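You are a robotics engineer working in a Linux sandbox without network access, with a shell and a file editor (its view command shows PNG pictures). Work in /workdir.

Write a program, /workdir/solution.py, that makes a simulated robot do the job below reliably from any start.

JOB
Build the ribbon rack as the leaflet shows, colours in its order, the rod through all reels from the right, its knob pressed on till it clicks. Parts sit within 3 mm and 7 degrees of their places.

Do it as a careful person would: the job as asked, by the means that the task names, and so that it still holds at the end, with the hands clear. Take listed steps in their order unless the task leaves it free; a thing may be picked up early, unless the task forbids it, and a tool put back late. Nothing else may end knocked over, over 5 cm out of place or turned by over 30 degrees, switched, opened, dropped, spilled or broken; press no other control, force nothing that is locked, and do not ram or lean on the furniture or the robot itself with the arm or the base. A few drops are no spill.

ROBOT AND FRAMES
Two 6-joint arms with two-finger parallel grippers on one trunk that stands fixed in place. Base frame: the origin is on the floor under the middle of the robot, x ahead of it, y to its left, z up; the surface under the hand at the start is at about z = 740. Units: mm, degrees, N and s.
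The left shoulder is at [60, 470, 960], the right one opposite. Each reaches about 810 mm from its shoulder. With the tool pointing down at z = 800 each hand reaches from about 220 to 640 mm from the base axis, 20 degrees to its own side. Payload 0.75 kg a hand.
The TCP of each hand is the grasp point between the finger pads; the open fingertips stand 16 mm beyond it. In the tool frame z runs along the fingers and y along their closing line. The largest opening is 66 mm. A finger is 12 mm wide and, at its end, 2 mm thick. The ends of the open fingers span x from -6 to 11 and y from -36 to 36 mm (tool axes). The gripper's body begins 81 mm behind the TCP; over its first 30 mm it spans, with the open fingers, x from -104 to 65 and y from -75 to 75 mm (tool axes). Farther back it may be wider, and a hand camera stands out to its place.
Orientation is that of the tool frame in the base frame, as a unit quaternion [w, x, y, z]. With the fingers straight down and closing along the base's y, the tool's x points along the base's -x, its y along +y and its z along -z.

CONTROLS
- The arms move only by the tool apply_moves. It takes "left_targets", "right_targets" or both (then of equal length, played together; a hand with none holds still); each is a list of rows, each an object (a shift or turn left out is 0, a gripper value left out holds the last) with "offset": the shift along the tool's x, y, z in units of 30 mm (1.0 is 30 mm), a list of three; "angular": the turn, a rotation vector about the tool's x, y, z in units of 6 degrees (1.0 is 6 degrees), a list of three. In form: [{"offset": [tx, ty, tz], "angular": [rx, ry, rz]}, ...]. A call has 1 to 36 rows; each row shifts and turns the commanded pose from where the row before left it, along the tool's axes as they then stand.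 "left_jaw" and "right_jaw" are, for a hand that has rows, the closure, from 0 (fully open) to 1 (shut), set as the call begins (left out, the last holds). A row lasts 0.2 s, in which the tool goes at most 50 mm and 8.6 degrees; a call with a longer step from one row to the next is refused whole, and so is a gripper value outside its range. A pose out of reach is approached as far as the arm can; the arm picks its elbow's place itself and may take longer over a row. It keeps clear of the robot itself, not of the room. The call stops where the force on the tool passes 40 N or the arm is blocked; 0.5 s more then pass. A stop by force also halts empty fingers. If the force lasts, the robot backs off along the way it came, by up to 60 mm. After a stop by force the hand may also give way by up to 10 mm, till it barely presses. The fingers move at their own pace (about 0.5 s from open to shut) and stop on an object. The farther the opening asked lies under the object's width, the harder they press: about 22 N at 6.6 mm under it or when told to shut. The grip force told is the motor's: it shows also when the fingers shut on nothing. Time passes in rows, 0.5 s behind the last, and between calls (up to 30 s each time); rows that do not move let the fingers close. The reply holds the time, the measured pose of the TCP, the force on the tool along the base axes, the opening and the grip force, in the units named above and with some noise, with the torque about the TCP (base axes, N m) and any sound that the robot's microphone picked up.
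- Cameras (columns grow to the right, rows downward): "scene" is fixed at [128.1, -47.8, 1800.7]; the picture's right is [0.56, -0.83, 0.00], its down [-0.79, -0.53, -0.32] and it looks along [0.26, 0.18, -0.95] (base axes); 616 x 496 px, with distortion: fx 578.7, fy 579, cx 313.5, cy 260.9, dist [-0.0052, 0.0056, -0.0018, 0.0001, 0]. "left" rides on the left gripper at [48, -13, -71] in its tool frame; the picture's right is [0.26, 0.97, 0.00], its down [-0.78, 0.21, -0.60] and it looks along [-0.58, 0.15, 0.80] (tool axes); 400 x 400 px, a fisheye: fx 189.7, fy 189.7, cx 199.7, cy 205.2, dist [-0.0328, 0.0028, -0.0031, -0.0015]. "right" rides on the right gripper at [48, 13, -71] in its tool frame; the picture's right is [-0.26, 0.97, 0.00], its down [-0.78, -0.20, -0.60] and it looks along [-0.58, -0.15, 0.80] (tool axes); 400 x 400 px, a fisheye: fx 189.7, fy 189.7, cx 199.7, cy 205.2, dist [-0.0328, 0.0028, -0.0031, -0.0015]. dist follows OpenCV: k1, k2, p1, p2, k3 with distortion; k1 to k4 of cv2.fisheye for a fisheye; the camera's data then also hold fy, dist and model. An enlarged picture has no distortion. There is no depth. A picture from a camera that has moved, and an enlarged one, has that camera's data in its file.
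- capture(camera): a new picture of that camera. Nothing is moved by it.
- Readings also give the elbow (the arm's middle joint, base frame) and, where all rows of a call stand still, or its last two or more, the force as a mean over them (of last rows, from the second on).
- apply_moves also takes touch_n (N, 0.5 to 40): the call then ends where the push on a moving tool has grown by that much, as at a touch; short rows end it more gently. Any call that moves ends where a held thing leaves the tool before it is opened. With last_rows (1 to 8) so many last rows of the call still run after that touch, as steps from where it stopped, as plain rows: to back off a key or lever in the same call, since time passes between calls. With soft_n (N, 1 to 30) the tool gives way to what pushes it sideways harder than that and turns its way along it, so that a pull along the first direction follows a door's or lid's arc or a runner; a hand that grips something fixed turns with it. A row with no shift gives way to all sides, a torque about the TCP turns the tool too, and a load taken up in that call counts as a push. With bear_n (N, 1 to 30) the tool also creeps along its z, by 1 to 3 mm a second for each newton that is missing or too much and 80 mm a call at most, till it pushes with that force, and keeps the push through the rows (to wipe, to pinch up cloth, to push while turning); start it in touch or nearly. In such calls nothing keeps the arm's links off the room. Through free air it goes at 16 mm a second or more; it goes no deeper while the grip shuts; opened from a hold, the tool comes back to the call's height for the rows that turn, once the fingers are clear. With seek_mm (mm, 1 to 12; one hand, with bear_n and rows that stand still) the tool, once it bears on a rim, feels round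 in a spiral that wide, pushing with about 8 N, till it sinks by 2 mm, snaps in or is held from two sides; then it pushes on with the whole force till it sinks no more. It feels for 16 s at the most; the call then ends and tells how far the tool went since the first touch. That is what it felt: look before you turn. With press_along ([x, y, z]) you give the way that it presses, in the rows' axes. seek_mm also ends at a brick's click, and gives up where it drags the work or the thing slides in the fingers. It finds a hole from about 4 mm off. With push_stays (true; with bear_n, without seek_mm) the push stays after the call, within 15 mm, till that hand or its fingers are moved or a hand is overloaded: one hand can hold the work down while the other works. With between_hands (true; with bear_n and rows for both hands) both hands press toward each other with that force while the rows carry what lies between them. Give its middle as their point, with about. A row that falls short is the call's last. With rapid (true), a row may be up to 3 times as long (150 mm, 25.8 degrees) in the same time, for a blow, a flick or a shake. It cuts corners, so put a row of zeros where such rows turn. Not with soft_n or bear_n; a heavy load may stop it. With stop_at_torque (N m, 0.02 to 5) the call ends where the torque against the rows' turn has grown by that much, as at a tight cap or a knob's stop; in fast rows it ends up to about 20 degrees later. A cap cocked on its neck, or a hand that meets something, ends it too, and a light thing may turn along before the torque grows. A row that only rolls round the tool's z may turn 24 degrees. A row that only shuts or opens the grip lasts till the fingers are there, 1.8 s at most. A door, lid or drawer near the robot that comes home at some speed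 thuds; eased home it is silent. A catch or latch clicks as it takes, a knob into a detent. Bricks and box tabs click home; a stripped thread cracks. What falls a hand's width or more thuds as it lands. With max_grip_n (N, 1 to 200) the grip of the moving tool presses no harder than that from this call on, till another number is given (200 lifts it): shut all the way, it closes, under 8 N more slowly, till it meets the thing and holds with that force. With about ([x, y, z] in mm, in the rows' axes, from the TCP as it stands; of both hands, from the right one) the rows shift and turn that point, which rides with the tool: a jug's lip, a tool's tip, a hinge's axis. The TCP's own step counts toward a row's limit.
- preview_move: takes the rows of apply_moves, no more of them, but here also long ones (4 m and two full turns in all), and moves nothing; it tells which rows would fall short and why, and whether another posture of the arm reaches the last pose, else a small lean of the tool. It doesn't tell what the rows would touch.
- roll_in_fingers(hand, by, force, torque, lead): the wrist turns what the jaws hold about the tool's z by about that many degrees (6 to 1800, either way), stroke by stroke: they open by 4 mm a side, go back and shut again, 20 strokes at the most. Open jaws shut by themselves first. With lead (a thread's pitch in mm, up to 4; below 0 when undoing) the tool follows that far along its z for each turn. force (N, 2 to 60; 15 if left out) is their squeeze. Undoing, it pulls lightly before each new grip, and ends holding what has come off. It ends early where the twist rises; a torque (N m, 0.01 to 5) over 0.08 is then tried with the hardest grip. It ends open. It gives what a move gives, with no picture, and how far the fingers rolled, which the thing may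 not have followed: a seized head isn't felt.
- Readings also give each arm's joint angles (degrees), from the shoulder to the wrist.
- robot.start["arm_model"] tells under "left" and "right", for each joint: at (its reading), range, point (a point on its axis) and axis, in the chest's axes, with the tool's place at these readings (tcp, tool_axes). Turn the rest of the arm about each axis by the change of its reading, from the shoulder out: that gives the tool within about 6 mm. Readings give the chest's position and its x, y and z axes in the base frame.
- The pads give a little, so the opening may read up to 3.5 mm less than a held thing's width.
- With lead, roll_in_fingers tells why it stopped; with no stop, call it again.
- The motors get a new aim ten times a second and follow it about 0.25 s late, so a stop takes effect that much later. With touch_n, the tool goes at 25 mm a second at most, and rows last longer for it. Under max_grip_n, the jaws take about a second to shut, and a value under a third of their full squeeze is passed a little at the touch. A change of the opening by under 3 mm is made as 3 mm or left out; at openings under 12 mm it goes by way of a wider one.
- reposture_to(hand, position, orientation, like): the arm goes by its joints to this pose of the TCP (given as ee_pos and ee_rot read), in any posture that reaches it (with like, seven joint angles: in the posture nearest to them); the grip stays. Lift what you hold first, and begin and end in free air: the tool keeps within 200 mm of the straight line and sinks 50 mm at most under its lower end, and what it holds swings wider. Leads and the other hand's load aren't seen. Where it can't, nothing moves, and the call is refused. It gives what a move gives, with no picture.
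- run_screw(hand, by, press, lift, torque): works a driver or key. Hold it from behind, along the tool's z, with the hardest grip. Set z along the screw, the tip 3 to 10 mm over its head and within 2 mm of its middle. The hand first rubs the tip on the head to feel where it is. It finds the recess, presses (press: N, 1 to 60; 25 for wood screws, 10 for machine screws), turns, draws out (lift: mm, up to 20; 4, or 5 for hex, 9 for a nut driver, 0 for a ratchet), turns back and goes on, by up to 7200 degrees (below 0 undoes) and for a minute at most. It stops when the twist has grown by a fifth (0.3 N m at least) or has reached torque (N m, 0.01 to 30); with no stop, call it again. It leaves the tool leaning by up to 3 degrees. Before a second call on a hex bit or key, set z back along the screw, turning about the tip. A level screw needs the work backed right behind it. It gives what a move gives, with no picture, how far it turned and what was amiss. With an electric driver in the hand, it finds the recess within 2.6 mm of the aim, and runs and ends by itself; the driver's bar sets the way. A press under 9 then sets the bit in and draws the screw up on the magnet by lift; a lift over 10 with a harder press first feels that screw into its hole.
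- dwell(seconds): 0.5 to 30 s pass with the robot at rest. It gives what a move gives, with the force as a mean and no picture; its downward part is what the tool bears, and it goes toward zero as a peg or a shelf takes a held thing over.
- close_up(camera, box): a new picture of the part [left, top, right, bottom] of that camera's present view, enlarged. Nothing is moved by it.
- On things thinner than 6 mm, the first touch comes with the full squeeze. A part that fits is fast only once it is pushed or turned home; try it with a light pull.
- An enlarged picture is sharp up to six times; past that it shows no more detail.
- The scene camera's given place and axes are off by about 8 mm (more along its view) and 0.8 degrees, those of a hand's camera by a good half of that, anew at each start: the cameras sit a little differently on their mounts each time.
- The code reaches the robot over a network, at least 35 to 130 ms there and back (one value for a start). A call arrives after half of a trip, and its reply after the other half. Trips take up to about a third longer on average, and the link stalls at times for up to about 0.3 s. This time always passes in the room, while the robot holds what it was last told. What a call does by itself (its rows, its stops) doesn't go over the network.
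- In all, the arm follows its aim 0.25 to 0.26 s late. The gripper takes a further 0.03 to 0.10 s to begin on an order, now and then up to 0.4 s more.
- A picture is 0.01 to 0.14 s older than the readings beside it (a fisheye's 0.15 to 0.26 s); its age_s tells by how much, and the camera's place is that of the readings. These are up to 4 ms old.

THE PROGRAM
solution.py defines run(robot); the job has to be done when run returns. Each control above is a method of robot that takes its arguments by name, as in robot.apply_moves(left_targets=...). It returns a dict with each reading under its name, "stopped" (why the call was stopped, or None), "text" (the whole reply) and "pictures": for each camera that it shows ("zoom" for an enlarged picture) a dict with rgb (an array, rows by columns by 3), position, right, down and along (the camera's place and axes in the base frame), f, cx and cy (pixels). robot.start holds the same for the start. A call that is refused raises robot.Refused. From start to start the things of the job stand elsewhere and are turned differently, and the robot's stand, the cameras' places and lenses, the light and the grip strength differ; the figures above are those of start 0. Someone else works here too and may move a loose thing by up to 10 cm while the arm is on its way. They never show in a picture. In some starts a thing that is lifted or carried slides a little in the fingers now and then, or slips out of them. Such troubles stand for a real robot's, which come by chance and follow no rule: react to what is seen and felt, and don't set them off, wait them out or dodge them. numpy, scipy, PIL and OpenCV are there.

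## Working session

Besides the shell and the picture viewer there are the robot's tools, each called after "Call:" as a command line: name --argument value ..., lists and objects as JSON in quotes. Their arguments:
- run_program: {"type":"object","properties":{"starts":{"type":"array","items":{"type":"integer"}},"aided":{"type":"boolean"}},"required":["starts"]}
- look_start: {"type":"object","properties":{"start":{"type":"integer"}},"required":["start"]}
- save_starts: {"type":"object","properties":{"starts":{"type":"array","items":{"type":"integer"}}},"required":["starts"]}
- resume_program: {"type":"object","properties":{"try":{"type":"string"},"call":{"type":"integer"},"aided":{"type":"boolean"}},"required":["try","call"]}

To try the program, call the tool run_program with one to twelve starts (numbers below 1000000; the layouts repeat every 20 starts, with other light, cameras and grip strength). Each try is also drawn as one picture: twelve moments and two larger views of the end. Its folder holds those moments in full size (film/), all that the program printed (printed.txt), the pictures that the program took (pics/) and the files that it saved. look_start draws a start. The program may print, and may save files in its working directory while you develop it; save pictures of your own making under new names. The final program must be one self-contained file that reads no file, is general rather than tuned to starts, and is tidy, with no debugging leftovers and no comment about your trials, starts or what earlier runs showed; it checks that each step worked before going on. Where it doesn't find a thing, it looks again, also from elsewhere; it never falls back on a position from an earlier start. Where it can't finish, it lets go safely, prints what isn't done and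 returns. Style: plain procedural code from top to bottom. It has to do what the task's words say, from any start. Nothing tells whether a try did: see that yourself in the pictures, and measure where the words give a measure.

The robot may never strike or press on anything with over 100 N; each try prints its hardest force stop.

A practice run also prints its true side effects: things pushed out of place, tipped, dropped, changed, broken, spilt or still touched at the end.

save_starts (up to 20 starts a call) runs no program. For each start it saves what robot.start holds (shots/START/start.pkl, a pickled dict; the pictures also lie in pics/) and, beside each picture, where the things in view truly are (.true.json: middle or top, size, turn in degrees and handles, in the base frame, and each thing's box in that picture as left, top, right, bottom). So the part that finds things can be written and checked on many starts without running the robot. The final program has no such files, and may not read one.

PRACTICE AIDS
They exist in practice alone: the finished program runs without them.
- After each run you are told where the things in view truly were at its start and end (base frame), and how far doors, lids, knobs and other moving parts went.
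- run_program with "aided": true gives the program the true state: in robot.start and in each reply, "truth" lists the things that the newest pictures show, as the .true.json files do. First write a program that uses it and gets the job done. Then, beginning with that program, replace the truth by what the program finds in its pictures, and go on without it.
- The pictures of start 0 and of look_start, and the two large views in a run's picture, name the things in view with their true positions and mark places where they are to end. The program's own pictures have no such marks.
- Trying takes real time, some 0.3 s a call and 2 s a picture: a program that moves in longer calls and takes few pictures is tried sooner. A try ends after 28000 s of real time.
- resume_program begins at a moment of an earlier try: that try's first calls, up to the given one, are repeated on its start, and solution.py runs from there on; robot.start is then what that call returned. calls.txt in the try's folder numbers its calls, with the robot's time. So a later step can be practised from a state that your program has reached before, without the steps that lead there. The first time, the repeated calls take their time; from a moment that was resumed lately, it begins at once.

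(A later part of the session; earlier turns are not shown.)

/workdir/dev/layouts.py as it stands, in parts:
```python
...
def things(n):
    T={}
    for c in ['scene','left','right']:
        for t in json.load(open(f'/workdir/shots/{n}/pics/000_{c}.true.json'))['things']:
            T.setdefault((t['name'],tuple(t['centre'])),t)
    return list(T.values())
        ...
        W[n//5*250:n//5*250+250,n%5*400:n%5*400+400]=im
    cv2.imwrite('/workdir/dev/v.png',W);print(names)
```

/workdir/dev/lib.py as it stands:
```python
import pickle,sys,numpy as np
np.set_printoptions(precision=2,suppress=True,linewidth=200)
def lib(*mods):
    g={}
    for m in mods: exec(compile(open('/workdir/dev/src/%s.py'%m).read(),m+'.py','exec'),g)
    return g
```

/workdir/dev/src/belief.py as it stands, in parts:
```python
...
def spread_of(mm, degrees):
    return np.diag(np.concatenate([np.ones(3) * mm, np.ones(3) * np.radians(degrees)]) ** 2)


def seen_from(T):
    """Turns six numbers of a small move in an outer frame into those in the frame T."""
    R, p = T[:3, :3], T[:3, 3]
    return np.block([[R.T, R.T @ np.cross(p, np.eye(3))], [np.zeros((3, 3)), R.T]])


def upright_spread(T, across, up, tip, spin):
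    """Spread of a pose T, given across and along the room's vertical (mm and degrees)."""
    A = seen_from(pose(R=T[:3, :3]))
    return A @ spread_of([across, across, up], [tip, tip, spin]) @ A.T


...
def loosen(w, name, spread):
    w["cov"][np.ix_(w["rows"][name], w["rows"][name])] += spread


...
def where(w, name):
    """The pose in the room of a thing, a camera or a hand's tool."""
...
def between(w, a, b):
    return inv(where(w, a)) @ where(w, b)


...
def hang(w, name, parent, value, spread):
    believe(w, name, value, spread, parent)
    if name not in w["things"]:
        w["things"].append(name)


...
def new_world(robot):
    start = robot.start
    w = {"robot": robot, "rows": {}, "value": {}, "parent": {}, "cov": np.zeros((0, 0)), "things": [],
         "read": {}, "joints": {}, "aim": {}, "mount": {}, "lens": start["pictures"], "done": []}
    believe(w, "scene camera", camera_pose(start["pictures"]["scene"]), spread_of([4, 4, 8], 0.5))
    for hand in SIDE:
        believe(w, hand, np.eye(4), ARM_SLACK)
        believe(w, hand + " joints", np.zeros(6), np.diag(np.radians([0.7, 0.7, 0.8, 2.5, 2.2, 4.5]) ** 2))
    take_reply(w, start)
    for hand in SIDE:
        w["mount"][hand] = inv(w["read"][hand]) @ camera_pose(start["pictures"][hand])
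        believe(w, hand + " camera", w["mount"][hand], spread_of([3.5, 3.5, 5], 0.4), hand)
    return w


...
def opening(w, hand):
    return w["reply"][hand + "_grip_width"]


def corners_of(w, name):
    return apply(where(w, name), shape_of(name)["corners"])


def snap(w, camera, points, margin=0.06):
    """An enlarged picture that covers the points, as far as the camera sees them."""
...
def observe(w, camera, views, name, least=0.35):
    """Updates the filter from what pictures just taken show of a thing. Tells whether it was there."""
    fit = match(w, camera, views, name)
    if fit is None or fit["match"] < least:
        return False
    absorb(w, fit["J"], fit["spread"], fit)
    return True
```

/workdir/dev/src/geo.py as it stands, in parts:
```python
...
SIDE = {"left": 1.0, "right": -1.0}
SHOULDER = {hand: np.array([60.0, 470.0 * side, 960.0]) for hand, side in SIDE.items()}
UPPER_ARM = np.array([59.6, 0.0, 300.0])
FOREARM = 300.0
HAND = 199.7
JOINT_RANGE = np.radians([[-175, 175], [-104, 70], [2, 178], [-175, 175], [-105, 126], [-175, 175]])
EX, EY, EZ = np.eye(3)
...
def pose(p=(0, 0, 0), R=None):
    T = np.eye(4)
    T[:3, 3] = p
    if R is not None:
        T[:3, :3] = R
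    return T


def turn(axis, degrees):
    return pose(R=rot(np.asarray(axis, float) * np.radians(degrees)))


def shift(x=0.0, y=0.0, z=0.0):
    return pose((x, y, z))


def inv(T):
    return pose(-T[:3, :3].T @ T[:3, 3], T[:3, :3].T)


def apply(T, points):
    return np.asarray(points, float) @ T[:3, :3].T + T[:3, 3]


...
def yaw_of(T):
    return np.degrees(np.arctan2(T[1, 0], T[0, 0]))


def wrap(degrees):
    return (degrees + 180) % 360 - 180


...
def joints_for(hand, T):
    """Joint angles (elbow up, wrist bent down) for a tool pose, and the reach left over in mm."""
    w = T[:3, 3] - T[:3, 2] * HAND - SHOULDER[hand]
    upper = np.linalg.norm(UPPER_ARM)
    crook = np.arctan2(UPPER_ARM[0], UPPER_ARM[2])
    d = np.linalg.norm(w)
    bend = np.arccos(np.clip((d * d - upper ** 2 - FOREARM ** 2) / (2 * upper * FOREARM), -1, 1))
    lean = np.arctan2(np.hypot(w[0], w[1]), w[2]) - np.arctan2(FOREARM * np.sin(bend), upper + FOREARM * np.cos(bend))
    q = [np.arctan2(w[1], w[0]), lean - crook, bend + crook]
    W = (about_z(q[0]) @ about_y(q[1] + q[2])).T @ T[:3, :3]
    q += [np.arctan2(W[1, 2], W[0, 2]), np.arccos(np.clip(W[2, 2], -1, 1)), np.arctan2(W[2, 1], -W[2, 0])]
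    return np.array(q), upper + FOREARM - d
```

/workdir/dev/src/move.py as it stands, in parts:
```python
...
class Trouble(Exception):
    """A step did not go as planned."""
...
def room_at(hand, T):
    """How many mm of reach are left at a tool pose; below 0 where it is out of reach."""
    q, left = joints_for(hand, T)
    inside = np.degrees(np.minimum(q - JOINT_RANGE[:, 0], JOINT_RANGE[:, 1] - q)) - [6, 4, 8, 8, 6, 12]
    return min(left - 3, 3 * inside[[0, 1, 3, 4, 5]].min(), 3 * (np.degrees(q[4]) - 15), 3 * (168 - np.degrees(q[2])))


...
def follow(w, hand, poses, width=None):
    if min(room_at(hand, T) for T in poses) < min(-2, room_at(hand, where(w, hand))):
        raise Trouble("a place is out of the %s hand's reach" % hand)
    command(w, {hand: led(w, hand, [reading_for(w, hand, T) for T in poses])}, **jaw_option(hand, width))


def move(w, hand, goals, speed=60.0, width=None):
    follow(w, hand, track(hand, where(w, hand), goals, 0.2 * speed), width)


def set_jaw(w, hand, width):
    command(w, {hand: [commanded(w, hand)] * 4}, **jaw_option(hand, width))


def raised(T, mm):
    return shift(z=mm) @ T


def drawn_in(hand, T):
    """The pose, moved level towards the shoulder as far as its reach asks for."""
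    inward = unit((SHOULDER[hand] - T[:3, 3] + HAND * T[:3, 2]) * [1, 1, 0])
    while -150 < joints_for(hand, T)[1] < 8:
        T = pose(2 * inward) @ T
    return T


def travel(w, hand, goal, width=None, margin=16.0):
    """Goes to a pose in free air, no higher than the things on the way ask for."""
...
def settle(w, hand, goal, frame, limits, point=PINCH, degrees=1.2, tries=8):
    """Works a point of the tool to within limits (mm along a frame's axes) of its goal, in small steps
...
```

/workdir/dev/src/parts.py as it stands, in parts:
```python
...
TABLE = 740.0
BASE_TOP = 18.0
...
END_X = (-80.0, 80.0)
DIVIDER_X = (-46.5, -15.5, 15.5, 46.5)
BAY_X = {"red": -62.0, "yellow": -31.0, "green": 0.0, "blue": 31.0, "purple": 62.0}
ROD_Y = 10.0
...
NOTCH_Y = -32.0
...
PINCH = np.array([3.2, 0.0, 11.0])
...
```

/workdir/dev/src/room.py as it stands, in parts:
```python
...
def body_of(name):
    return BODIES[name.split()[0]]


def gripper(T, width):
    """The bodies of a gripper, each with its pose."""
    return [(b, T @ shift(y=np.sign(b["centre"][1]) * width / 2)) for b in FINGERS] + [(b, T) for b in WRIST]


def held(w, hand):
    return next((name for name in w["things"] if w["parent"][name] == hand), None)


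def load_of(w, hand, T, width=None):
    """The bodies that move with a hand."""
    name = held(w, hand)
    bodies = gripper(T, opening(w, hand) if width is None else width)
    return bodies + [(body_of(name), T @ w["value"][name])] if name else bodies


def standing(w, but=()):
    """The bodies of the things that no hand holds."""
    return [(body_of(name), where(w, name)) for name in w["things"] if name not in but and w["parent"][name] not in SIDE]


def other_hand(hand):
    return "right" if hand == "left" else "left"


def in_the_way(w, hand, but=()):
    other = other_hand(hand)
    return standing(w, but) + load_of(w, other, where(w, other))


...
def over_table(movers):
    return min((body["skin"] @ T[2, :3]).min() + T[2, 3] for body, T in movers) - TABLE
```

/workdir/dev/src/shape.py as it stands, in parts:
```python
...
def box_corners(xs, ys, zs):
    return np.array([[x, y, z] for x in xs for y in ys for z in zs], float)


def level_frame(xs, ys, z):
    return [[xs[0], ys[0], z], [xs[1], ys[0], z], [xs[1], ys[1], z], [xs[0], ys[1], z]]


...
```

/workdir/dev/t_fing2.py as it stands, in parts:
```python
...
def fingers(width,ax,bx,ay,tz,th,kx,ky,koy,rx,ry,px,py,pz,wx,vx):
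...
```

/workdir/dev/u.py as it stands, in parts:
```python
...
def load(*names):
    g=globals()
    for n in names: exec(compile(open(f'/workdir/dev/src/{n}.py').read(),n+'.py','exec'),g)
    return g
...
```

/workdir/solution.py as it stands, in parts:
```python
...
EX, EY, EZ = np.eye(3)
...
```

```bash
cd /workdir/dev; cat > src/grip.py <<'E'


# ---------------------------------------------------------------- gripping

THICKNESS = {"base": 42.0, "end": 9.0, "divider": 4.0, "reel": 55.0, "rod": 24.0, "knob": 24.0, "bar": 12.0}
GRIP_SLIP = spread_of([0.8, 0.2, 0.8], [0.6, 2.5, 0.6])


def kind_of(name):
    return name.split()[0]


def tool_turn(yaw, tilt):
    """The tool pointing down and then tipped towards yaw; the camera is on the side it is tipped away from."""
    return turn(EZ, yaw) @ turn(EY, 180 - tilt)


def grip_at(point, yaw, tilt):
    return shift(*point) @ tool_turn(yaw, tilt) @ shift(*-PINCH)


def look(w, hand, points, names, margin=0.08):
    """Takes a picture of some points and tells which of the things named it shows."""
    view = snap(w, hand, points, margin)
    return [observe(w, hand, [view], name) for name in names]


def park(w, hand):
    travel(w, hand, shift(215, 530 * SIDE[hand], 1060) @ tool_turn(20 * SIDE[hand], 0))


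def viewpoints(w, hand, point, distance=125):
    """Free tool poses from which a hand's camera sees a point, those nearest the hand's posture first."""
    others = in_the_way(w, hand)
    poses = [shift(*point) @ tool_turn(yaw, tilt) @ shift(-15, 0, -distance)
             for yaw in range(-180, 180, 30) for tilt in (-20, 0, 20, 40)]
    poses = [T for T in poses if room_at(hand, T) > 8 and gap(load_of(w, hand, T, 66), others) >= 30]
    return sorted(poses, key=lambda T: np.abs(joints_for(hand, T)[0] - [0, 0, 0, 0, 1.2, 0])[3:].sum())


def calibrate(w, hand, name):
    """Learns a hand's errors from its own fingers and from a thing seen in several postures."""
    if not look(w, hand, apply(where(w, hand), box_corners((0, 10), (-36, 36), (-15, 16))), [hand])[0]:
        raise Trouble("the %s camera does not show the fingers" % hand)
    poses, used = viewpoints(w, hand, where(w, name)[:3, 3] + 15 * EZ), []
    for _ in range(4):
        wrists = [joints_for(hand, T)[0][3:] * [1.5, 2, 0.7] for T in poses]
        k = int(np.argmax([min((np.linalg.norm(q - u) for u in used), default=0) for q in wrists]))
        travel(w, hand, poses[k], 66, margin=30)
        used.append(wrists[k])
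        if not look(w, hand, corners_of(w, name), [name], 0.12)[0]:
            raise Lost(name)


class Lost(Trouble):
    """A thing is not where it was thought to be."""


def firm(w, hand, name):
    thick = THICKNESS[kind_of(name)]
    return max(1.0, thick - 6) < opening(w, hand) < thick + 4


def slip_of(w, name):
    """How a thing may shift between the fingers, in the thing's own frame."""
    A = seen_from(shift(*-PINCH) @ w["value"][name])
    return A @ GRIP_SLIP @ A.T


def see_held(w, camera, view, name):
    """Finds how a thing now sits in the fingers."""
    for size in (0.5, 8):
        loosen(w, name, size * slip_of(w, name))
        if observe(w, camera, [view], name):
            return True
    return False


def check_grip(w, hand):
    name = held(w, hand)
    if not firm(w, hand, name):
        hang(w, name, None, where(w, name), spread_of(40, 45))
        raise Lost(name)


def grasp(w, hand, name, grip, clear, limits=(1.5, 1.5, 1.5), hover=45):
    """Closes a hand on a thing. The grip is the tool's pose in the thing's frame."""
    width = min(66, THICKNESS[kind_of(name)] + 2 * clear)
    names = [w["parent"][name], name] if w["parent"][name] else [name]
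    for height in (hover, 0):
        goal = raised(where(w, name) @ grip, height)
        if height:
            travel(w, hand, goal, width)
        else:
            move(w, hand, [raised(goal, hover - 12), goal])
        if not look(w, hand, corners_of(w, name), names, 0.2)[-1]:
            move(w, hand, [raised(where(w, hand), hover - height)])
            raise Lost(name)
    settle(w, hand, where(w, name) @ grip, where(w, hand), limits)
    set_jaw(w, hand, 0)
    if not firm(w, hand, name):
        set_jaw(w, hand, width)
        move(w, hand, [raised(where(w, hand), hover)])
        raise Lost(name)
    hang(w, name, hand, between(w, hand, name), spread_of(0.5, 0.5))


def release(w, hand, clear, parent=None):
    name = held(w, hand)
    hang(w, name, parent, between(w, parent, name), spread_of(1.5, 1.5))
    set_jaw(w, hand, min(66, THICKNESS[kind_of(name)] + 2 * clear))


def jostle(w, name, mm=1.0, degrees=0.6):
    """Allows for a thing having slid on the table."""
    loosen(w, name, upright_spread(where(w, name), mm, 0.02, 0.01, degrees))


def carrying(w, hand, T):
    """The tool pose at which the thing in a hand has the pose T."""
    return T @ inv(w["value"][held(w, hand)])


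def best_grip(w, hand, name, grips, goals, clear, but=()):
    """Of grips in order of preference, the one with most room at the thing and at poses it is to take."""
    width = min(66, THICKNESS[kind_of(name)] + 2 * clear)
    others = standing(w, (name,) + tuple(but))
    scores = []
    for k, grip in enumerate(grips):
        poses = [T @ grip for T in [where(w, name)] + goals]
        room = min(room_at(hand, T) for T in poses + [raised(poses[0], 45)])
        if room > 0:
            bodies = [body for T in poses for body in gripper(T, width)]
            scores.append((min(room / 2, 8) + 3 * min(gap(bodies, others, 5), over_table(bodies) + 3) - 0.05 * k, k))
    return (grips[max(scores)[1]], max(scores)[0]) if scores else (None, -np.inf)
E
cat > src/site.py <<'E'


# ---------------------------------------------------------------- a place to build in

RACK_WORK = {
    "left": [grip_at((80, 0, 120), 90, 28), grip_at((-80, 0, 120), 90, 28), grip_at((62, ROD_Y, 122), 0, 18),
             grip_at((-62, ROD_Y, 122), 0, 5), grip_at((-110, ROD_Y, 80), 180, -50)],
    "right": [grip_at((95, ROD_Y, 80), 180, 25), grip_at((300, ROD_Y, 80), 180, 25), grip_at((0, NOTCH_Y, 120), 180, 15)]}


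def flat_pose(x, y, yaw, z=0.0):
    return shift(x, y, TABLE + z) @ turn(EZ, yaw)


def on_table(w, points):
    """How far points lie inside the patch of table that the things covered at first."""
    return -(points[..., :2] @ w["patch"][:, :2].T + w["patch"][:, 2]).max(axis=-1)


def choose_site(w):
    """A pose for the base where both hands can work on it, and the small things that lie there."""
    now = where(w, "base")
    grid = np.array([(now[0, 3], now[1, 3], yaw_of(now))] + [
        (x, y, yaw) for x in range(290, 500, 10) for y in range(-140, 150, 10) for yaw in range(-135, -65, 5)])
    c, s = np.cos(np.radians(grid[:, 2:])), np.sin(np.radians(grid[:, 2:]))

    def placed(points):
        points = np.asarray(points, float)
        return np.stack([grid[:, :1] + c * points[:, 0] - s * points[:, 1],
                         grid[:, 1:2] + s * points[:, 0] + c * points[:, 1], TABLE + points[:, 2] + 0 * c], axis=2)

    def distance(name, xs, ys):
        points = apply(where(w, name), body_of(name)["skin"][::3])
        dx, dy = points[:, 0] - grid[:, :1], points[:, 1] - grid[:, 1:2]
        x, y = c * dx + s * dy, c * dy - s * dx
        return np.maximum(np.maximum(xs[0] - x, x - xs[1]), np.maximum(ys[0] - y, y - ys[1])).min(axis=1)

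    room = np.min([ARM_REACH - np.linalg.norm(placed([apply(T, -HAND * EZ) for T in poses]) - SHOULDER[hand], axis=2).max(axis=1)
                   for hand, poses in RACK_WORK.items()], axis=0)
    free = np.min([distance(name, (-100, 100), (-58, 58)) for name in ("stand", "cradle", "rest", "rod")], axis=0)
    loose = {name: distance(name, (-100, 100), (-58, 58)) < 20 for name in ("knob", "bar")}
    inside = on_table(w, placed(level_frame((-60, 60), (-30, 30), 0))).min(axis=1)
    score = np.minimum(room, 28) + np.minimum(free, 35) - 8 * loose["knob"] - 14 * loose["bar"] + np.minimum(inside, 0)
    score -= 3 * np.maximum(12 - room, 0) + 5 * np.maximum(14 - free, 0) + 0.01 * np.linalg.norm(grid[:, :2] - now[:2, 3], axis=1)
    score[0] += 10 + 8 * loose["knob"][0] + 14 * loose["bar"][0]
    for k in np.argsort(-score):
        site = flat_pose(*grid[k])
        if all(room_at(hand, site @ T) > 0 for hand, poses in RACK_WORK.items() for T in poses):
            return site, [name for name in loose if k and loose[name][k]]
    raise Trouble("there is no place for the base")


def base_way(w, hand, grip, site, lift):
    """The poses through which a grip takes the base towards its site: all the way, or as far as it gets."""
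    now, others = where(w, "base"), standing(w, ("base",))
    start, end = np.array([*now[:2, 3], yaw_of(now)]), np.array([*site[:2, 3], yaw_of(site)])
    end[2] = start[2] + wrap(end[2] - start[2])
    ways = [[end]] + [[end * [1, 1, 0] + (dx, dy, start[2]), end + (dx, dy, spin), end + (0, 0, spin)]
                      for dx, dy in ((0, 0), (0, -40), (20, -80), (0, -120)) for spin in (0, -360 * np.sign(end[2] - start[2]))]
    near = min(8, gap([(BODIES["base"], raised(now, lift))], others) - 2)
    farthest = []
    for way in ways if lift > 10 else ways[1::2]:
        stops, poses = [start] + way, []
        for a, b in zip(stops, stops[1:]):
            n = int(max(np.linalg.norm(b[:2] - a[:2]) / 12, abs(b[2] - a[2]) / 5)) + 1
            poses += [flat_pose(*(a + (b - a) * k / n), lift) for k in range(1, n + 1)]
        count = 0
        while count < len(poses) and room_at(hand, poses[count] @ grip) > 4:
            count += 1
        for k, T in enumerate(poses[:count]):
            if gap([(BODIES["base"], T)] + gripper(T @ grip, 42), others, 9) < near:
                count = k
                break
        if count == len(poses) and lift > 10:
            return poses, True
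        slid = [T for T in poses[:count] if abs(wrap(yaw_of(T) - start[2])) < 1]
        while slid and gap([(BODIES["base"], raised(slid[-1], -lift))], others, 9) < 8:
            slid.pop()
        farthest = max(farthest, slid, key=len)
    return farthest, False


def plan_base_move(w, site):
    """The hand, the grip across a pair of ribs, and the way. Only a grip in the middle can lift the base."""
    now, plans = where(w, "base"), []
    others = standing(w, ("base",))
    for x in (0, 31, -31, 62, -62):
        for tilt in (10, 0, 20, -10, 30, -20, 38, -30):
            for hand in SIDE:
                for yaw in (0, 180):
                    grip = shift(x, ROD_Y, BASE_TOP + 5.2 * abs(np.sin(np.radians(tilt)))) @ tool_turn(yaw, tilt) @ shift(-PINCH[0], 0, -16)
                    if min(room_at(hand, raised(now @ grip, z)) for z in (0, 45)) > 8 and gap(gripper(now @ grip, 58), others) > 10:
                        poses, whole = base_way(w, hand, grip, site, 3 if x else 38)
                        if whole:
                            return hand, grip, poses
                        plans.append((min(len(poses), 8) - 0.01 * len(plans), hand, grip, poses))
    if not plans or not max(plans)[3]:
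        raise Trouble("no hand can bring the base within reach")
    return max(plans)[1:]


def move_base(w, site):
    hand, grip, poses = plan_base_move(w, site)
    ready(w, hand)
    hand, grip, poses = plan_base_move(w, site)
    ready(w, hand)
    grasp(w, hand, "base", raised(grip, -0.5), 8, (3, 2, 1))
    lift = poses[0][2, 3] - TABLE
    grip = inv(w["value"]["base"])
    move(w, hand, [raised(where(w, hand), lift)], 30)
    check_grip(w, hand)
    follow(w, hand, [T @ grip for T in poses])
    check_grip(w, hand)
    move(w, hand, [raised(poses[-1], -lift - 2) @ grip], 30)
    release(w, hand, 8)
    T = where(w, "base")
    T = flat_pose(*T[:2, 3], yaw_of(T))
    hang(w, "base", None, T, upright_spread(T, 4, 0.3, 0.1, 3))
    move(w, hand, [drawn_in(hand, raised(where(w, hand), 70))], 100, 66)
    if not look(w, hand, corners_of(w, "base"), ["base"], 0.12)[0]:
        raise Lost("base")


def ready(w, hand):
    """Gets the other hand out of the way, and learns this hand's errors if that is not yet done."""
    other = other_hand(hand)
    if where(w, other)[1, 3] * SIDE[other] < 450 and not held(w, other):
        park(w, other)
    if hand not in w["calibrated"]:
        calibrate(w, hand, next(name for name in ("base", "stand", "rest") if len(viewpoints(w, hand, where(w, name)[:3, 3])) > 5))
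        w["calibrated"].append(hand)


SMALL_GRIPS = {"knob": [turn(EY, -90) @ grip_at((0, 0, 1), yaw, tilt) for tilt in (15, 30) for yaw in range(-180, 180, 30)],
               "bar": [grip_at((0, 0, 2.5), yaw, tilt) for tilt in (10, 20, 0, 30, -10) for yaw in (0, 180)]}


def set_aside(w, name, site):
    """Puts the knob or the bar down on a free spot where it is handy later on."""
    now, later = where(w, name), "left" if name == "knob" else "right"
    others = standing(w, (name,)) + [(BODIES["base"], site)]
    spots = []
    for x in range(230, 540, 20):
        for y in range(-340, 440, 20):
            for spin in (0,) if name == "knob" else (0, 30, -30, 60, -60, 90):
                T = shift(x - now[0, 3], y - now[1, 3]) @ pose(now[:3, 3]) @ turn(EZ, spin) @ pose(R=now[:3, :3])
                reach = ARM_REACH - np.linalg.norm(T[:3, 3] + HAND * EZ - SHOULDER[later])
                if on_table(w, T[:3, 3]) > 10 and 20 < reach < 330:
                    spots.append((gap([(body_of(name), T)], others, 55) - 0.04 * np.linalg.norm(T[:3, 3] - now[:3, 3]), len(spots), T))
    for _, _, T in sorted(spots, reverse=True)[:30]:
        for hand in (later, other_hand(later)):
            grip, score = best_grip(w, hand, name, SMALL_GRIPS[name], [T], 10)
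            if score > 15:
                ready(w, hand)
                grasp(w, hand, name, grip, 10)
                move(w, hand, [raised(where(w, hand), 30)])
                travel(w, hand, raised(carrying(w, hand, T), 25))
                check_grip(w, hand)
                move(w, hand, [raised(carrying(w, hand, T), -1.5)], 30)
                release(w, hand, 10)
                hang(w, name, None, T, upright_spread(T, 3, 0.3, 0.1, 2))
                move(w, hand, [raised(where(w, hand), 45)])
                if not look(w, hand, corners_of(w, name), [name], 0.15)[0]:
                    raise Lost(name)
                return
    raise Trouble("there is no free spot for the " + name)


def lay_base(w):
    """Brings the base to where both hands reach it, with its front towards the robot."""
    for _ in range(8):
        site, in_way = choose_site(w)
        if np.allclose(site[:2, 3], where(w, "base")[:2, 3]):
            return
        if in_way:
            set_aside(w, in_way[0], site)
        else:
            move_base(w, site)
    raise Trouble("the base did not get to its place")
E
python3 - <<'E'
def sub(p,a,b,n=1):
    s=open(p).read(); assert a in s,(p,a); open(p,'w').write(s.replace(a,b,n))
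p='/workdir/dev/src/geo.py'
sub(p,'HAND = 199.7','ARM_REACH = np.linalg.norm(UPPER_ARM) + FOREARM\nHAND = 199.7')
sub(p,'upper + FOREARM - d','ARM_REACH - d')
sub('/workdir/dev/src/belief.py','"done": []}','"calibrated": [], "done": []}')
E
cat > src/truth.py <<'E'


# ======== DEV ONLY: start from the truth
def init_truth(w,things,rest=None):
    tr={}
    for t in things: tr.setdefault(t['name'],[]).append(t)
    def put(name,T): hang(w,name,None,T,upright_spread(T,2,.2,.1,1))
    t=tr['ribbon rack base'][0]; put('base',flat_pose(*t['centre'][:2],t['yaw']))
    ends=sorted(tr['rack end'],key=lambda t:-t['centre'][1])
    S=flat_pose(*np.mean([t['centre'][:2] for t in ends],0),ends[0]['yaw']); put('stand',S)
    for n,x in zip(['end 0','divider 0','divider 1','divider 2','divider 3','end 1'],range(-100,101,40)):
        hang(w,n,'stand',shift(x,0,6),spread_of([.3,.7,.1],[.1,.4,.3]))
    R={c:np.array(tr[c+' satin reel'][0]['centre'],float) for c in BAY_X}
    order=sorted(R,key=lambda c:-R[c][1]); d=R[order[-1]]-R[order[0]]
    put('cradle',flat_pose(*R[order[2]][:2],np.degrees(np.arctan2(d[1],d[0]))))
    for k,c in enumerate(order): hang(w,'reel '+c,'cradle',shift(54*k-108,0,38),spread_of([1,.4,.3],[.01,.5,1]))
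    t=tr['rod knob'][0]; put('knob',shift(*t['centre'])@turn(EY,90))
    t=tr['reel rod'][0]; T=shift(*t['centre'])@turn(EZ,t['yaw']-90)@shift(83); put('rod',T)
    put('rest',T@shift(-70,-30,-20))
    t=tr['guide bar'][0]; put('bar',shift(*t['centre'])@turn(EZ,t['yaw']))
    w['patch']=ConvexHull(np.vstack([corners_of(w,n)[:,:2] for n in w['things']])).equations
E
cat > t_site.py <<'E'
from lib import *
from layouts import things
import time
g=lib('geo','shape','parts','fit','belief','room','move','grip','site','truth'); globals().update(g)
class R: pass
W=np.full((4*300,5*400,3),255,np.uint8); S=.36
for n in range(20):
    r=R(); r.start=pickle.load(open(f'/workdir/shots/{n}/start.pkl','rb')); w=new_world(r); init_truth(w,things(n))
    im=np.full((300,400,3),255,np.uint8); P=lambda p:(int(200-p[1]*S),int(300-p[0]*S))
    def draw(name,T,col):
        pts=apply(T,body_of(name)['skin'])[:,:2]; pts=pts[ConvexHull(pts).vertices]; cv2.polylines(im,[np.array([P(p) for p in pts])],True,col,1,cv2.LINE_AA)
    for nm in w['things']: draw(nm,where(w,nm),(90,90,90))
    t=time.time(); site,way=choose_site(w); t1=time.time()-t
    draw('base',site,(200,0,200))
    msg=''
    for nm in way: w['things'].remove(nm)
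    for it in range(3):
        if np.allclose(site[:2,3],where(w,'base')[:2,3]): break
        try: h,grip,poses=plan_base_move(w,site)
        except Trouble as e: msg+=str(e); break
        msg+=' | %s x%.0f tilt %.0f n%d'%(h,apply(grip,PINCH)[0],np.degrees(np.arccos(-grip[2,2])),len(poses))
        for T in poses: cv2.circle(im,P(T[:3,3]),1,(255,0,0),-1)
        w['value']['base']=raised(poses[-1],TABLE-poses[-1][2,3])
    print(n,site[:2,3],round(yaw_of(site)),way,'room',[round(min(room_at(h,site@T) for T in ps)) for h,ps in RACK_WORK.items()],'%.1f %.1fs'%(t1,time.time()-t),msg)
    cv2.putText(im,str(n),(5,20),0,0.6,(0,0,0));cv2.rectangle(im,(0,0),(399,299),(0,0,0))
    W[n//5*300:n//5*300+300,n%5*400:n%5*400+400]=im
cv2.imwrite('/workdir/dev/v.png',W)
E
python3 t_site.py
```

```text
0 [420.  40.] -95 [] room [26, 30] 0.3 0.4s  | left x1 tilt 10 n21
1 [330. -20.] -105 [] room [27, 26] 0.2 0.2s  | left x1 tilt 10 n18
2 [380.  10.] -100 [] room [26, 51] 0.2 0.2s  | left x1 tilt 10 n42
3 [410.  40.] -105 [] room [31, 34] 0.2 0.2s  | left x-2 tilt 20 n19
4 [420.  40.] -100 ['knob'] room [25, 29] 0.2 0.2s  | right x2 tilt 20 n8
5 [420.  40.] -95 [] room [26, 30] 0.2 1.6s  | right x-1 tilt 10 n6
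6 [380.  60.] -80 [] room [37, 34] 0.3 4.0s  | right x-1 tilt 10 n8 | left x1 tilt 10 n1 | left x1 tilt 10 n1
7 [310. -30.] -135 ['knob'] room [25, 16] 0.3 0.6s  | right x0 tilt 0 n44
8 [430.  40.] -95 [] room [19, 24] 0.2 0.2s  | left x-2 tilt 20 n6
9 [360.   0.] -110 [] room [28, 17] 0.2 0.3s  | right x1 tilt 10 n26
10 [420.  40.] -95 [] room [26, 30] 0.2 0.2s  | right x2 tilt 30 n8
11 [290. -50.] -135 ['knob', 'bar'] room [16, 12] 0.2 0.3s  | right x1 tilt 10 n23
12 [420.  40.] -95 [] room [26, 30] 0.2 0.2s  | left x-2 tilt 20 n8
13 [360.  80.] -95 [] room [69, 27] 0.2 0.2s  | left x-1 tilt 10 n20
14 [360.   0.] -135 ['knob'] room [14, 10] 0.3 0.3s  | right x1 tilt 10 n11
15 [420.  40.] -95 ['knob'] room [26, 30] 0.2 0.2s  | left x-1 tilt 10 n6
16 [360.   0.] -135 [] room [14, 10] 0.2 0.2s  | right x1 tilt 10 n13
17 [410.  40.] -105 [] room [31, 34] 0.2 0.3s  | left x-3 tilt 38 n9
18 [290. -40.] -130 ['knob'] room [25, 7] 0.2 0.5s  | left x-34 tilt 30 n10 | right x1 tilt 10 n15
19 [360.   0.] -110 ['knob'] room [28, 17] 0.2 0.2s  | right x1 tilt 10 n10
```

View /workdir/dev/v.png

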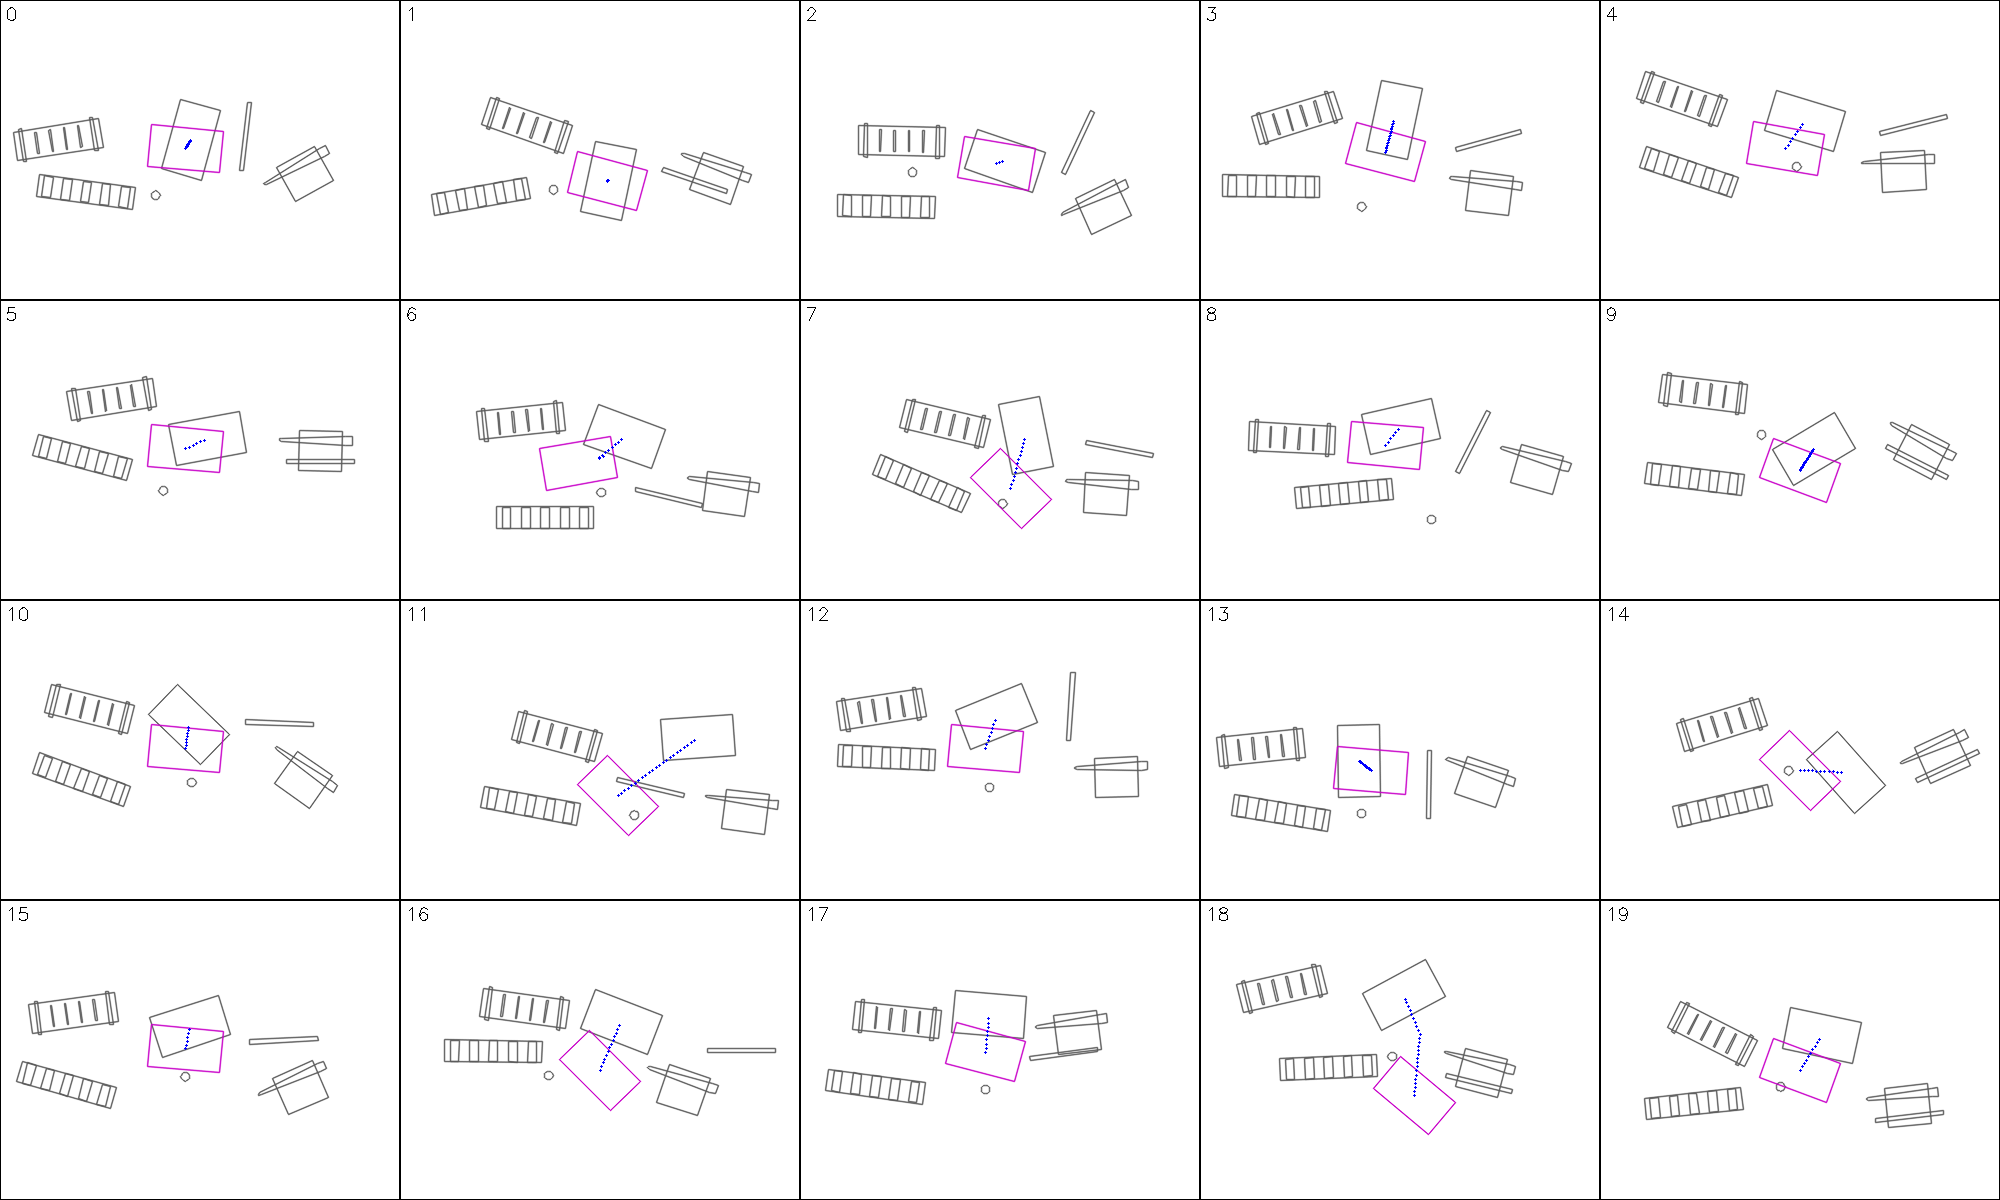

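```bash
cd /workdir/dev; cat > t.py <<'E'
from lib import *
g=lib('geo','shape','parts','fit','belief','room','move','grip','site','truth'); globals().update(g)
plates=[(BODIES['end'],shift(x,0,8)) for x in END_X]+[(BODIES['divider'],shift(x,10,8)) for x in DIVIDER_X]+[(BODIES['base'],np.eye(4))]
for c in ('red','green','purple'):
  for yaw in (0,180):
    print(c,yaw)
    for lean in (0,10,20,30):
        print('  lean',lean,np.array([gap(gripper(shift(BAY_X[c],10,48.8)@turn(EX,lean)@grip_at((0,0,2),yaw,t),62),plates) for t in (-20,-15,-10,-5,0,5,10,15,20,25)]))
E
python3 t.py
```

```text
red 0
  lean 0 [ 2.38  2.4   2.51  2.91  1.2  -1.89 -5.01 -7.04 -7.06 -7.11]
  lean 10 [ 1.36  1.27  1.84  2.06 -0.46 -4.33 -7.49 -7.13 -7.1  -7.41]
  lean 20 [ 0.65  1.12  1.38  1.83 -1.29 -4.69 -7.55 -8.04 -8.09 -8.17]
  lean 30 [ 0.69  0.87  1.32  1.91 -0.85 -3.76 -5.82 -7.37 -7.4  -7.46]
red 180
  lean 0 [-7.1  -7.18 -7.27 -7.4  -4.78 -1.67  1.41  3.19  2.89  2.94]
  lean 10 [-7.1  -7.13 -7.49 -8.18 -7.62 -3.94 -0.08  2.55  2.01  1.64]
  lean 20 [-8.31 -8.2  -8.21 -8.33 -7.19 -5.07 -1.34  2.24  1.75  1.24]
  lean 30 [-7.42 -7.49 -7.58 -7.71 -5.84 -3.72 -0.47  2.1   1.82  1.18]
green 0
  lean 0 [2.38 2.4  2.51 2.91 3.13 3.76 3.37 3.19 2.89 2.94]
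  lean 10 [1.36 1.27 1.84 2.06 2.69 3.41 2.88 2.55 2.01 1.61]
  lean 20 [ 0.65  1.12  1.38  1.83  2.89  3.51  3.11  2.24  0.84 -3.42]
  lean 30 [ 0.69  0.87  1.32  1.91  2.89  3.63  3.31 -0.82 -4.11 -7.22]
green 180
  lean 0 [2.38 2.4  2.51 2.91 3.13 3.76 3.37 3.19 2.89 2.94]
  lean 10 [1.36 1.27 1.84 2.06 2.69 3.41 2.88 2.55 2.01 1.61]
  lean 20 [ 0.65  1.12  1.38  1.83  2.89  3.51  3.11  2.24  0.84 -3.42]
  lean 30 [ 0.69  0.87  1.32  1.91  2.89  3.63  3.31 -0.82 -4.11 -7.22]
purple 0
  lean 0 [-7.1  -7.18 -7.27 -7.4  -4.78 -1.67  1.41  3.19  2.89  2.94]
  lean 10 [-7.1  -7.13 -7.49 -8.18 -7.62 -3.94 -0.08  2.55  2.01  1.64]
  lean 20 [-8.31 -8.2  -8.21 -8.33 -7.19 -5.07 -1.34  2.24  1.75  1.24]
  lean 30 [-7.42 -7.49 -7.58 -7.71 -5.84 -3.72 -0.47  2.1   1.82  1.18]
purple 180
  lean 0 [ 2.38  2.4   2.51  2.91  1.2  -1.89 -5.01 -7.04 -7.06 -7.11]
  lean 10 [ 1.36  1.27  1.84  2.06 -0.46 -4.33 -7.49 -7.13 -7.1  -7.41]
  lean 20 [ 0.65  1.12  1.38  1.83 -1.29 -4.69 -7.55 -8.04 -8.09 -8.17]
  lean 30 [ 0.69  0.87  1.32  1.91 -0.85 -3.76 -5.82 -7.37 -7.4  -7.46]
```

```bash
cd /workdir/dev; python3 - <<'E'
def sub(p,a,b,n=1):
    s=open(p).read(); assert a in s,(p,a); open(p,'w').write(s.replace(a,b,n))
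p='src/site.py'
s=open(p).read()
a=s.index('RACK_WORK = {'); b=s.index('def flat_pose')
s=s[:a]+'''RACK_WORK = {
    "left": [grip_at((80, 0, 120), 90, 33), grip_at((-80, 0, 120), 90, 33), grip_at((-110, ROD_Y, 80), 180, -50)] + [
        shift(x, ROD_Y, 122) @ turn(EX, 15) @ grip_at((0, 0, 0), 0, tilt) for x, tilt in ((62, 15), (0, 10), (-62, 0))],
    "right": [grip_at((95, ROD_Y, 80), 180, 25), grip_at((300, ROD_Y, 80), 180, 25), grip_at((0, NOTCH_Y, 120), 180, 20)]}


'''+s[b:]
a=s.index('def base_way'); b=s.index('def move_base')
s=s[:a]+'''def remaining(T, site):
    return np.linalg.norm(T[:2, 3] - site[:2, 3]) + abs(wrap(yaw_of(T) - yaw_of(site)))


def base_way(w, hand, grip, site, lift):
    """The poses through which a grip takes the base as near to its site as it can."""
    now, others = where(w, "base"), standing(w, ("base",))
    start, end = np.array([*now[:2, 3], yaw_of(now)]), np.array([*site[:2, 3], yaw_of(site)])
    end[2] = start[2] + wrap(end[2] - start[2])
    spins = (0, -360 * np.sign(end[2] - start[2])) if abs(end[2] - start[2]) > 120 else (0,)
    ways = [[end]] + [[end * [1, 1, 0] + (dx, dy, start[2]), end + (dx, dy, spin), end + (0, 0, spin)]
                      for dy in (0, -40, -80, -120) for dx in (0, -30, 30) for spin in spins]
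    near = min(8, gap([(BODIES["base"], raised(now, lift))], others) - 2)
    best = [raised(now, lift)]
    for way in ways if lift > 10 else [way[:1] for way in ways[1:]]:
        stops, poses = [start] + way, []
        for a, b in zip(stops, stops[1:]):
            n = int(max(np.linalg.norm(b[:2] - a[:2]) / 12, abs(b[2] - a[2]) / 5)) + 1
            poses += [flat_pose(*(a + (b - a) * k / n), lift) for k in range(1, n + 1)]
        for k, T in enumerate(poses):
            if room_at(hand, T @ grip) < 4 or gap([(BODIES["base"], T)] + gripper(T @ grip, 42), others, 9) < near:
                break
            if remaining(T, site) < remaining(best[-1], site) and gap([(BODIES["base"], raised(T, -lift))], others, 9) > 8:
                best = poses[:k + 1]
        if remaining(best[-1], site) < 1:
            break
    return best


def plan_base_move(w, site):
    """The hand, the grip across a pair of ribs, and the way. Only a grip in the middle can lift the base."""
    now, others, plans = where(w, "base"), standing(w, ("base",)), []
    for x in (0, 31, -31, 62, -62):
        for tilt in (10, 20, 0, -10, 30, -20, 38, -30):
            for hand in SIDE:
                for yaw in (0, 180):
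                    height = BASE_TOP + 5.2 * abs(np.sin(np.radians(tilt)))
                    grip = shift(x, ROD_Y, height) @ tool_turn(yaw, tilt) @ shift(-PINCH[0], 0, -16)
                    if min(room_at(hand, raised(now @ grip, z)) for z in (0, 45)) > 8 and gap(gripper(now @ grip, 58), others) > 10:
                        poses = base_way(w, hand, grip, site, 3 if x else 38)
                        if remaining(poses[-1], site) < 1:
                            return hand, grip, poses
                        plans.append((remaining(poses[-1], site) + 0.5 * len(plans), hand, grip, poses))
        if plans and min(plans)[0] < remaining(now, site) - 40:
            break
    if not plans or remaining(min(plans)[3][-1], site) > remaining(now, site) - 5:
        raise Trouble("no hand can bring the base within reach")
    return min(plans)[1:]


'''+s[b:]
s=s.replace('placed(level_frame((-60, 60), (-30, 30), 0))','placed(level_frame((-85, 85), (-43, 43), 0))')
s=s.replace('np.minimum(room, 28) + np.minimum(free, 35) - 8 * loose["knob"] - 14 * loose["bar"] + np.minimum(inside, 0)','np.minimum(room, 28) + np.minimum(free, 30) - 10 * loose["knob"] - 14 * loose["bar"] + np.minimum(inside, 0)')
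s=s.replace('score[0] += 10 + 8 * loose["knob"][0]','score[0] += 10 + 10 * loose["knob"][0]')
open(p,'w').write(s)
E
python3 t_site.py
```

```text
0 [440.  20.] -110 [] room [36, 32] 0.3 0.7s  | left x1 tilt 10 n20 | left x-1 tilt 10 n3
1 [330. -20.] -130 [] room [31, 1] 0.2 0.3s  | left x1 tilt 10 n13
2 [390. -10.] -110 [] room [39, 26] 0.2 1.6s  | left x-0 tilt 0 n38
3 [460.  20.] -115 [] room [23, 21] 0.4 0.4s  | left x-2 tilt 20 n21
4 [470.  30.] -105 [] room [23, 24] 0.2 0.2s  | right x2 tilt 20 n5
5 [440.   0.] -120 [] room [12, 3] 0.2 1.8s  | right x0 tilt 0 n33 | right x1 tilt 10 n2
6 [380.  60.] -75 [] room [31, 45] 0.3 1.8s  | right x-0 tilt 0 n47 | left x-1 tilt 10 n3
7 [330. -50.] -135 ['knob'] room [13, 10] 0.2 1.4s  | right x0 tilt 0 n30
8 [460.  20.] -115 [] room [23, 21] 0.3 0.4s  | left x-2 tilt 20 n8
9 [400. -20.] -115 [] room [29, 15] 0.2 0.4s  | right x1 tilt 10 n25
10 [460.  30.] -100 [] room [26, 30] 0.2 0.2s  | right x2 tilt 30 n7
11 [290. -80.] -135 ['knob', 'bar'] room [24, 3] 0.2 0.3s  | right x1 tilt 10 n21
12 [460.  20.] -115 [] room [23, 21] 0.2 0.2s  | left x-2 tilt 20 n10
13 [380.  90.] -100 [] room [48, 25] 0.2 0.2s  | left x-1 tilt 10 n21
14 [330. -60.] -130 ['knob'] room [27, 0] 0.2 0.2s  | right x1 tilt 10 n6
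15 [460.  30.] -115 [] room [26, 20] 0.3 0.3s  | left x-1 tilt 10 n9
16 [360.   0.] -95 [] room [28, 57] 0.2 0.2s  | right x1 tilt 10 n13
17 [420.  40.] -105 [] room [52, 40] 0.2 0.2s  | left x-3 tilt 38 n8
18 [480.  20.] -115 ['knob'] room [7, 24] 0.2 0.4s  | left x-34 tilt 30 n5 | left x-3 tilt 38 n11
19 [410. -10.] -115 [] room [32, 14] 0.2 0.2s  | right x1 tilt 10 n6
```

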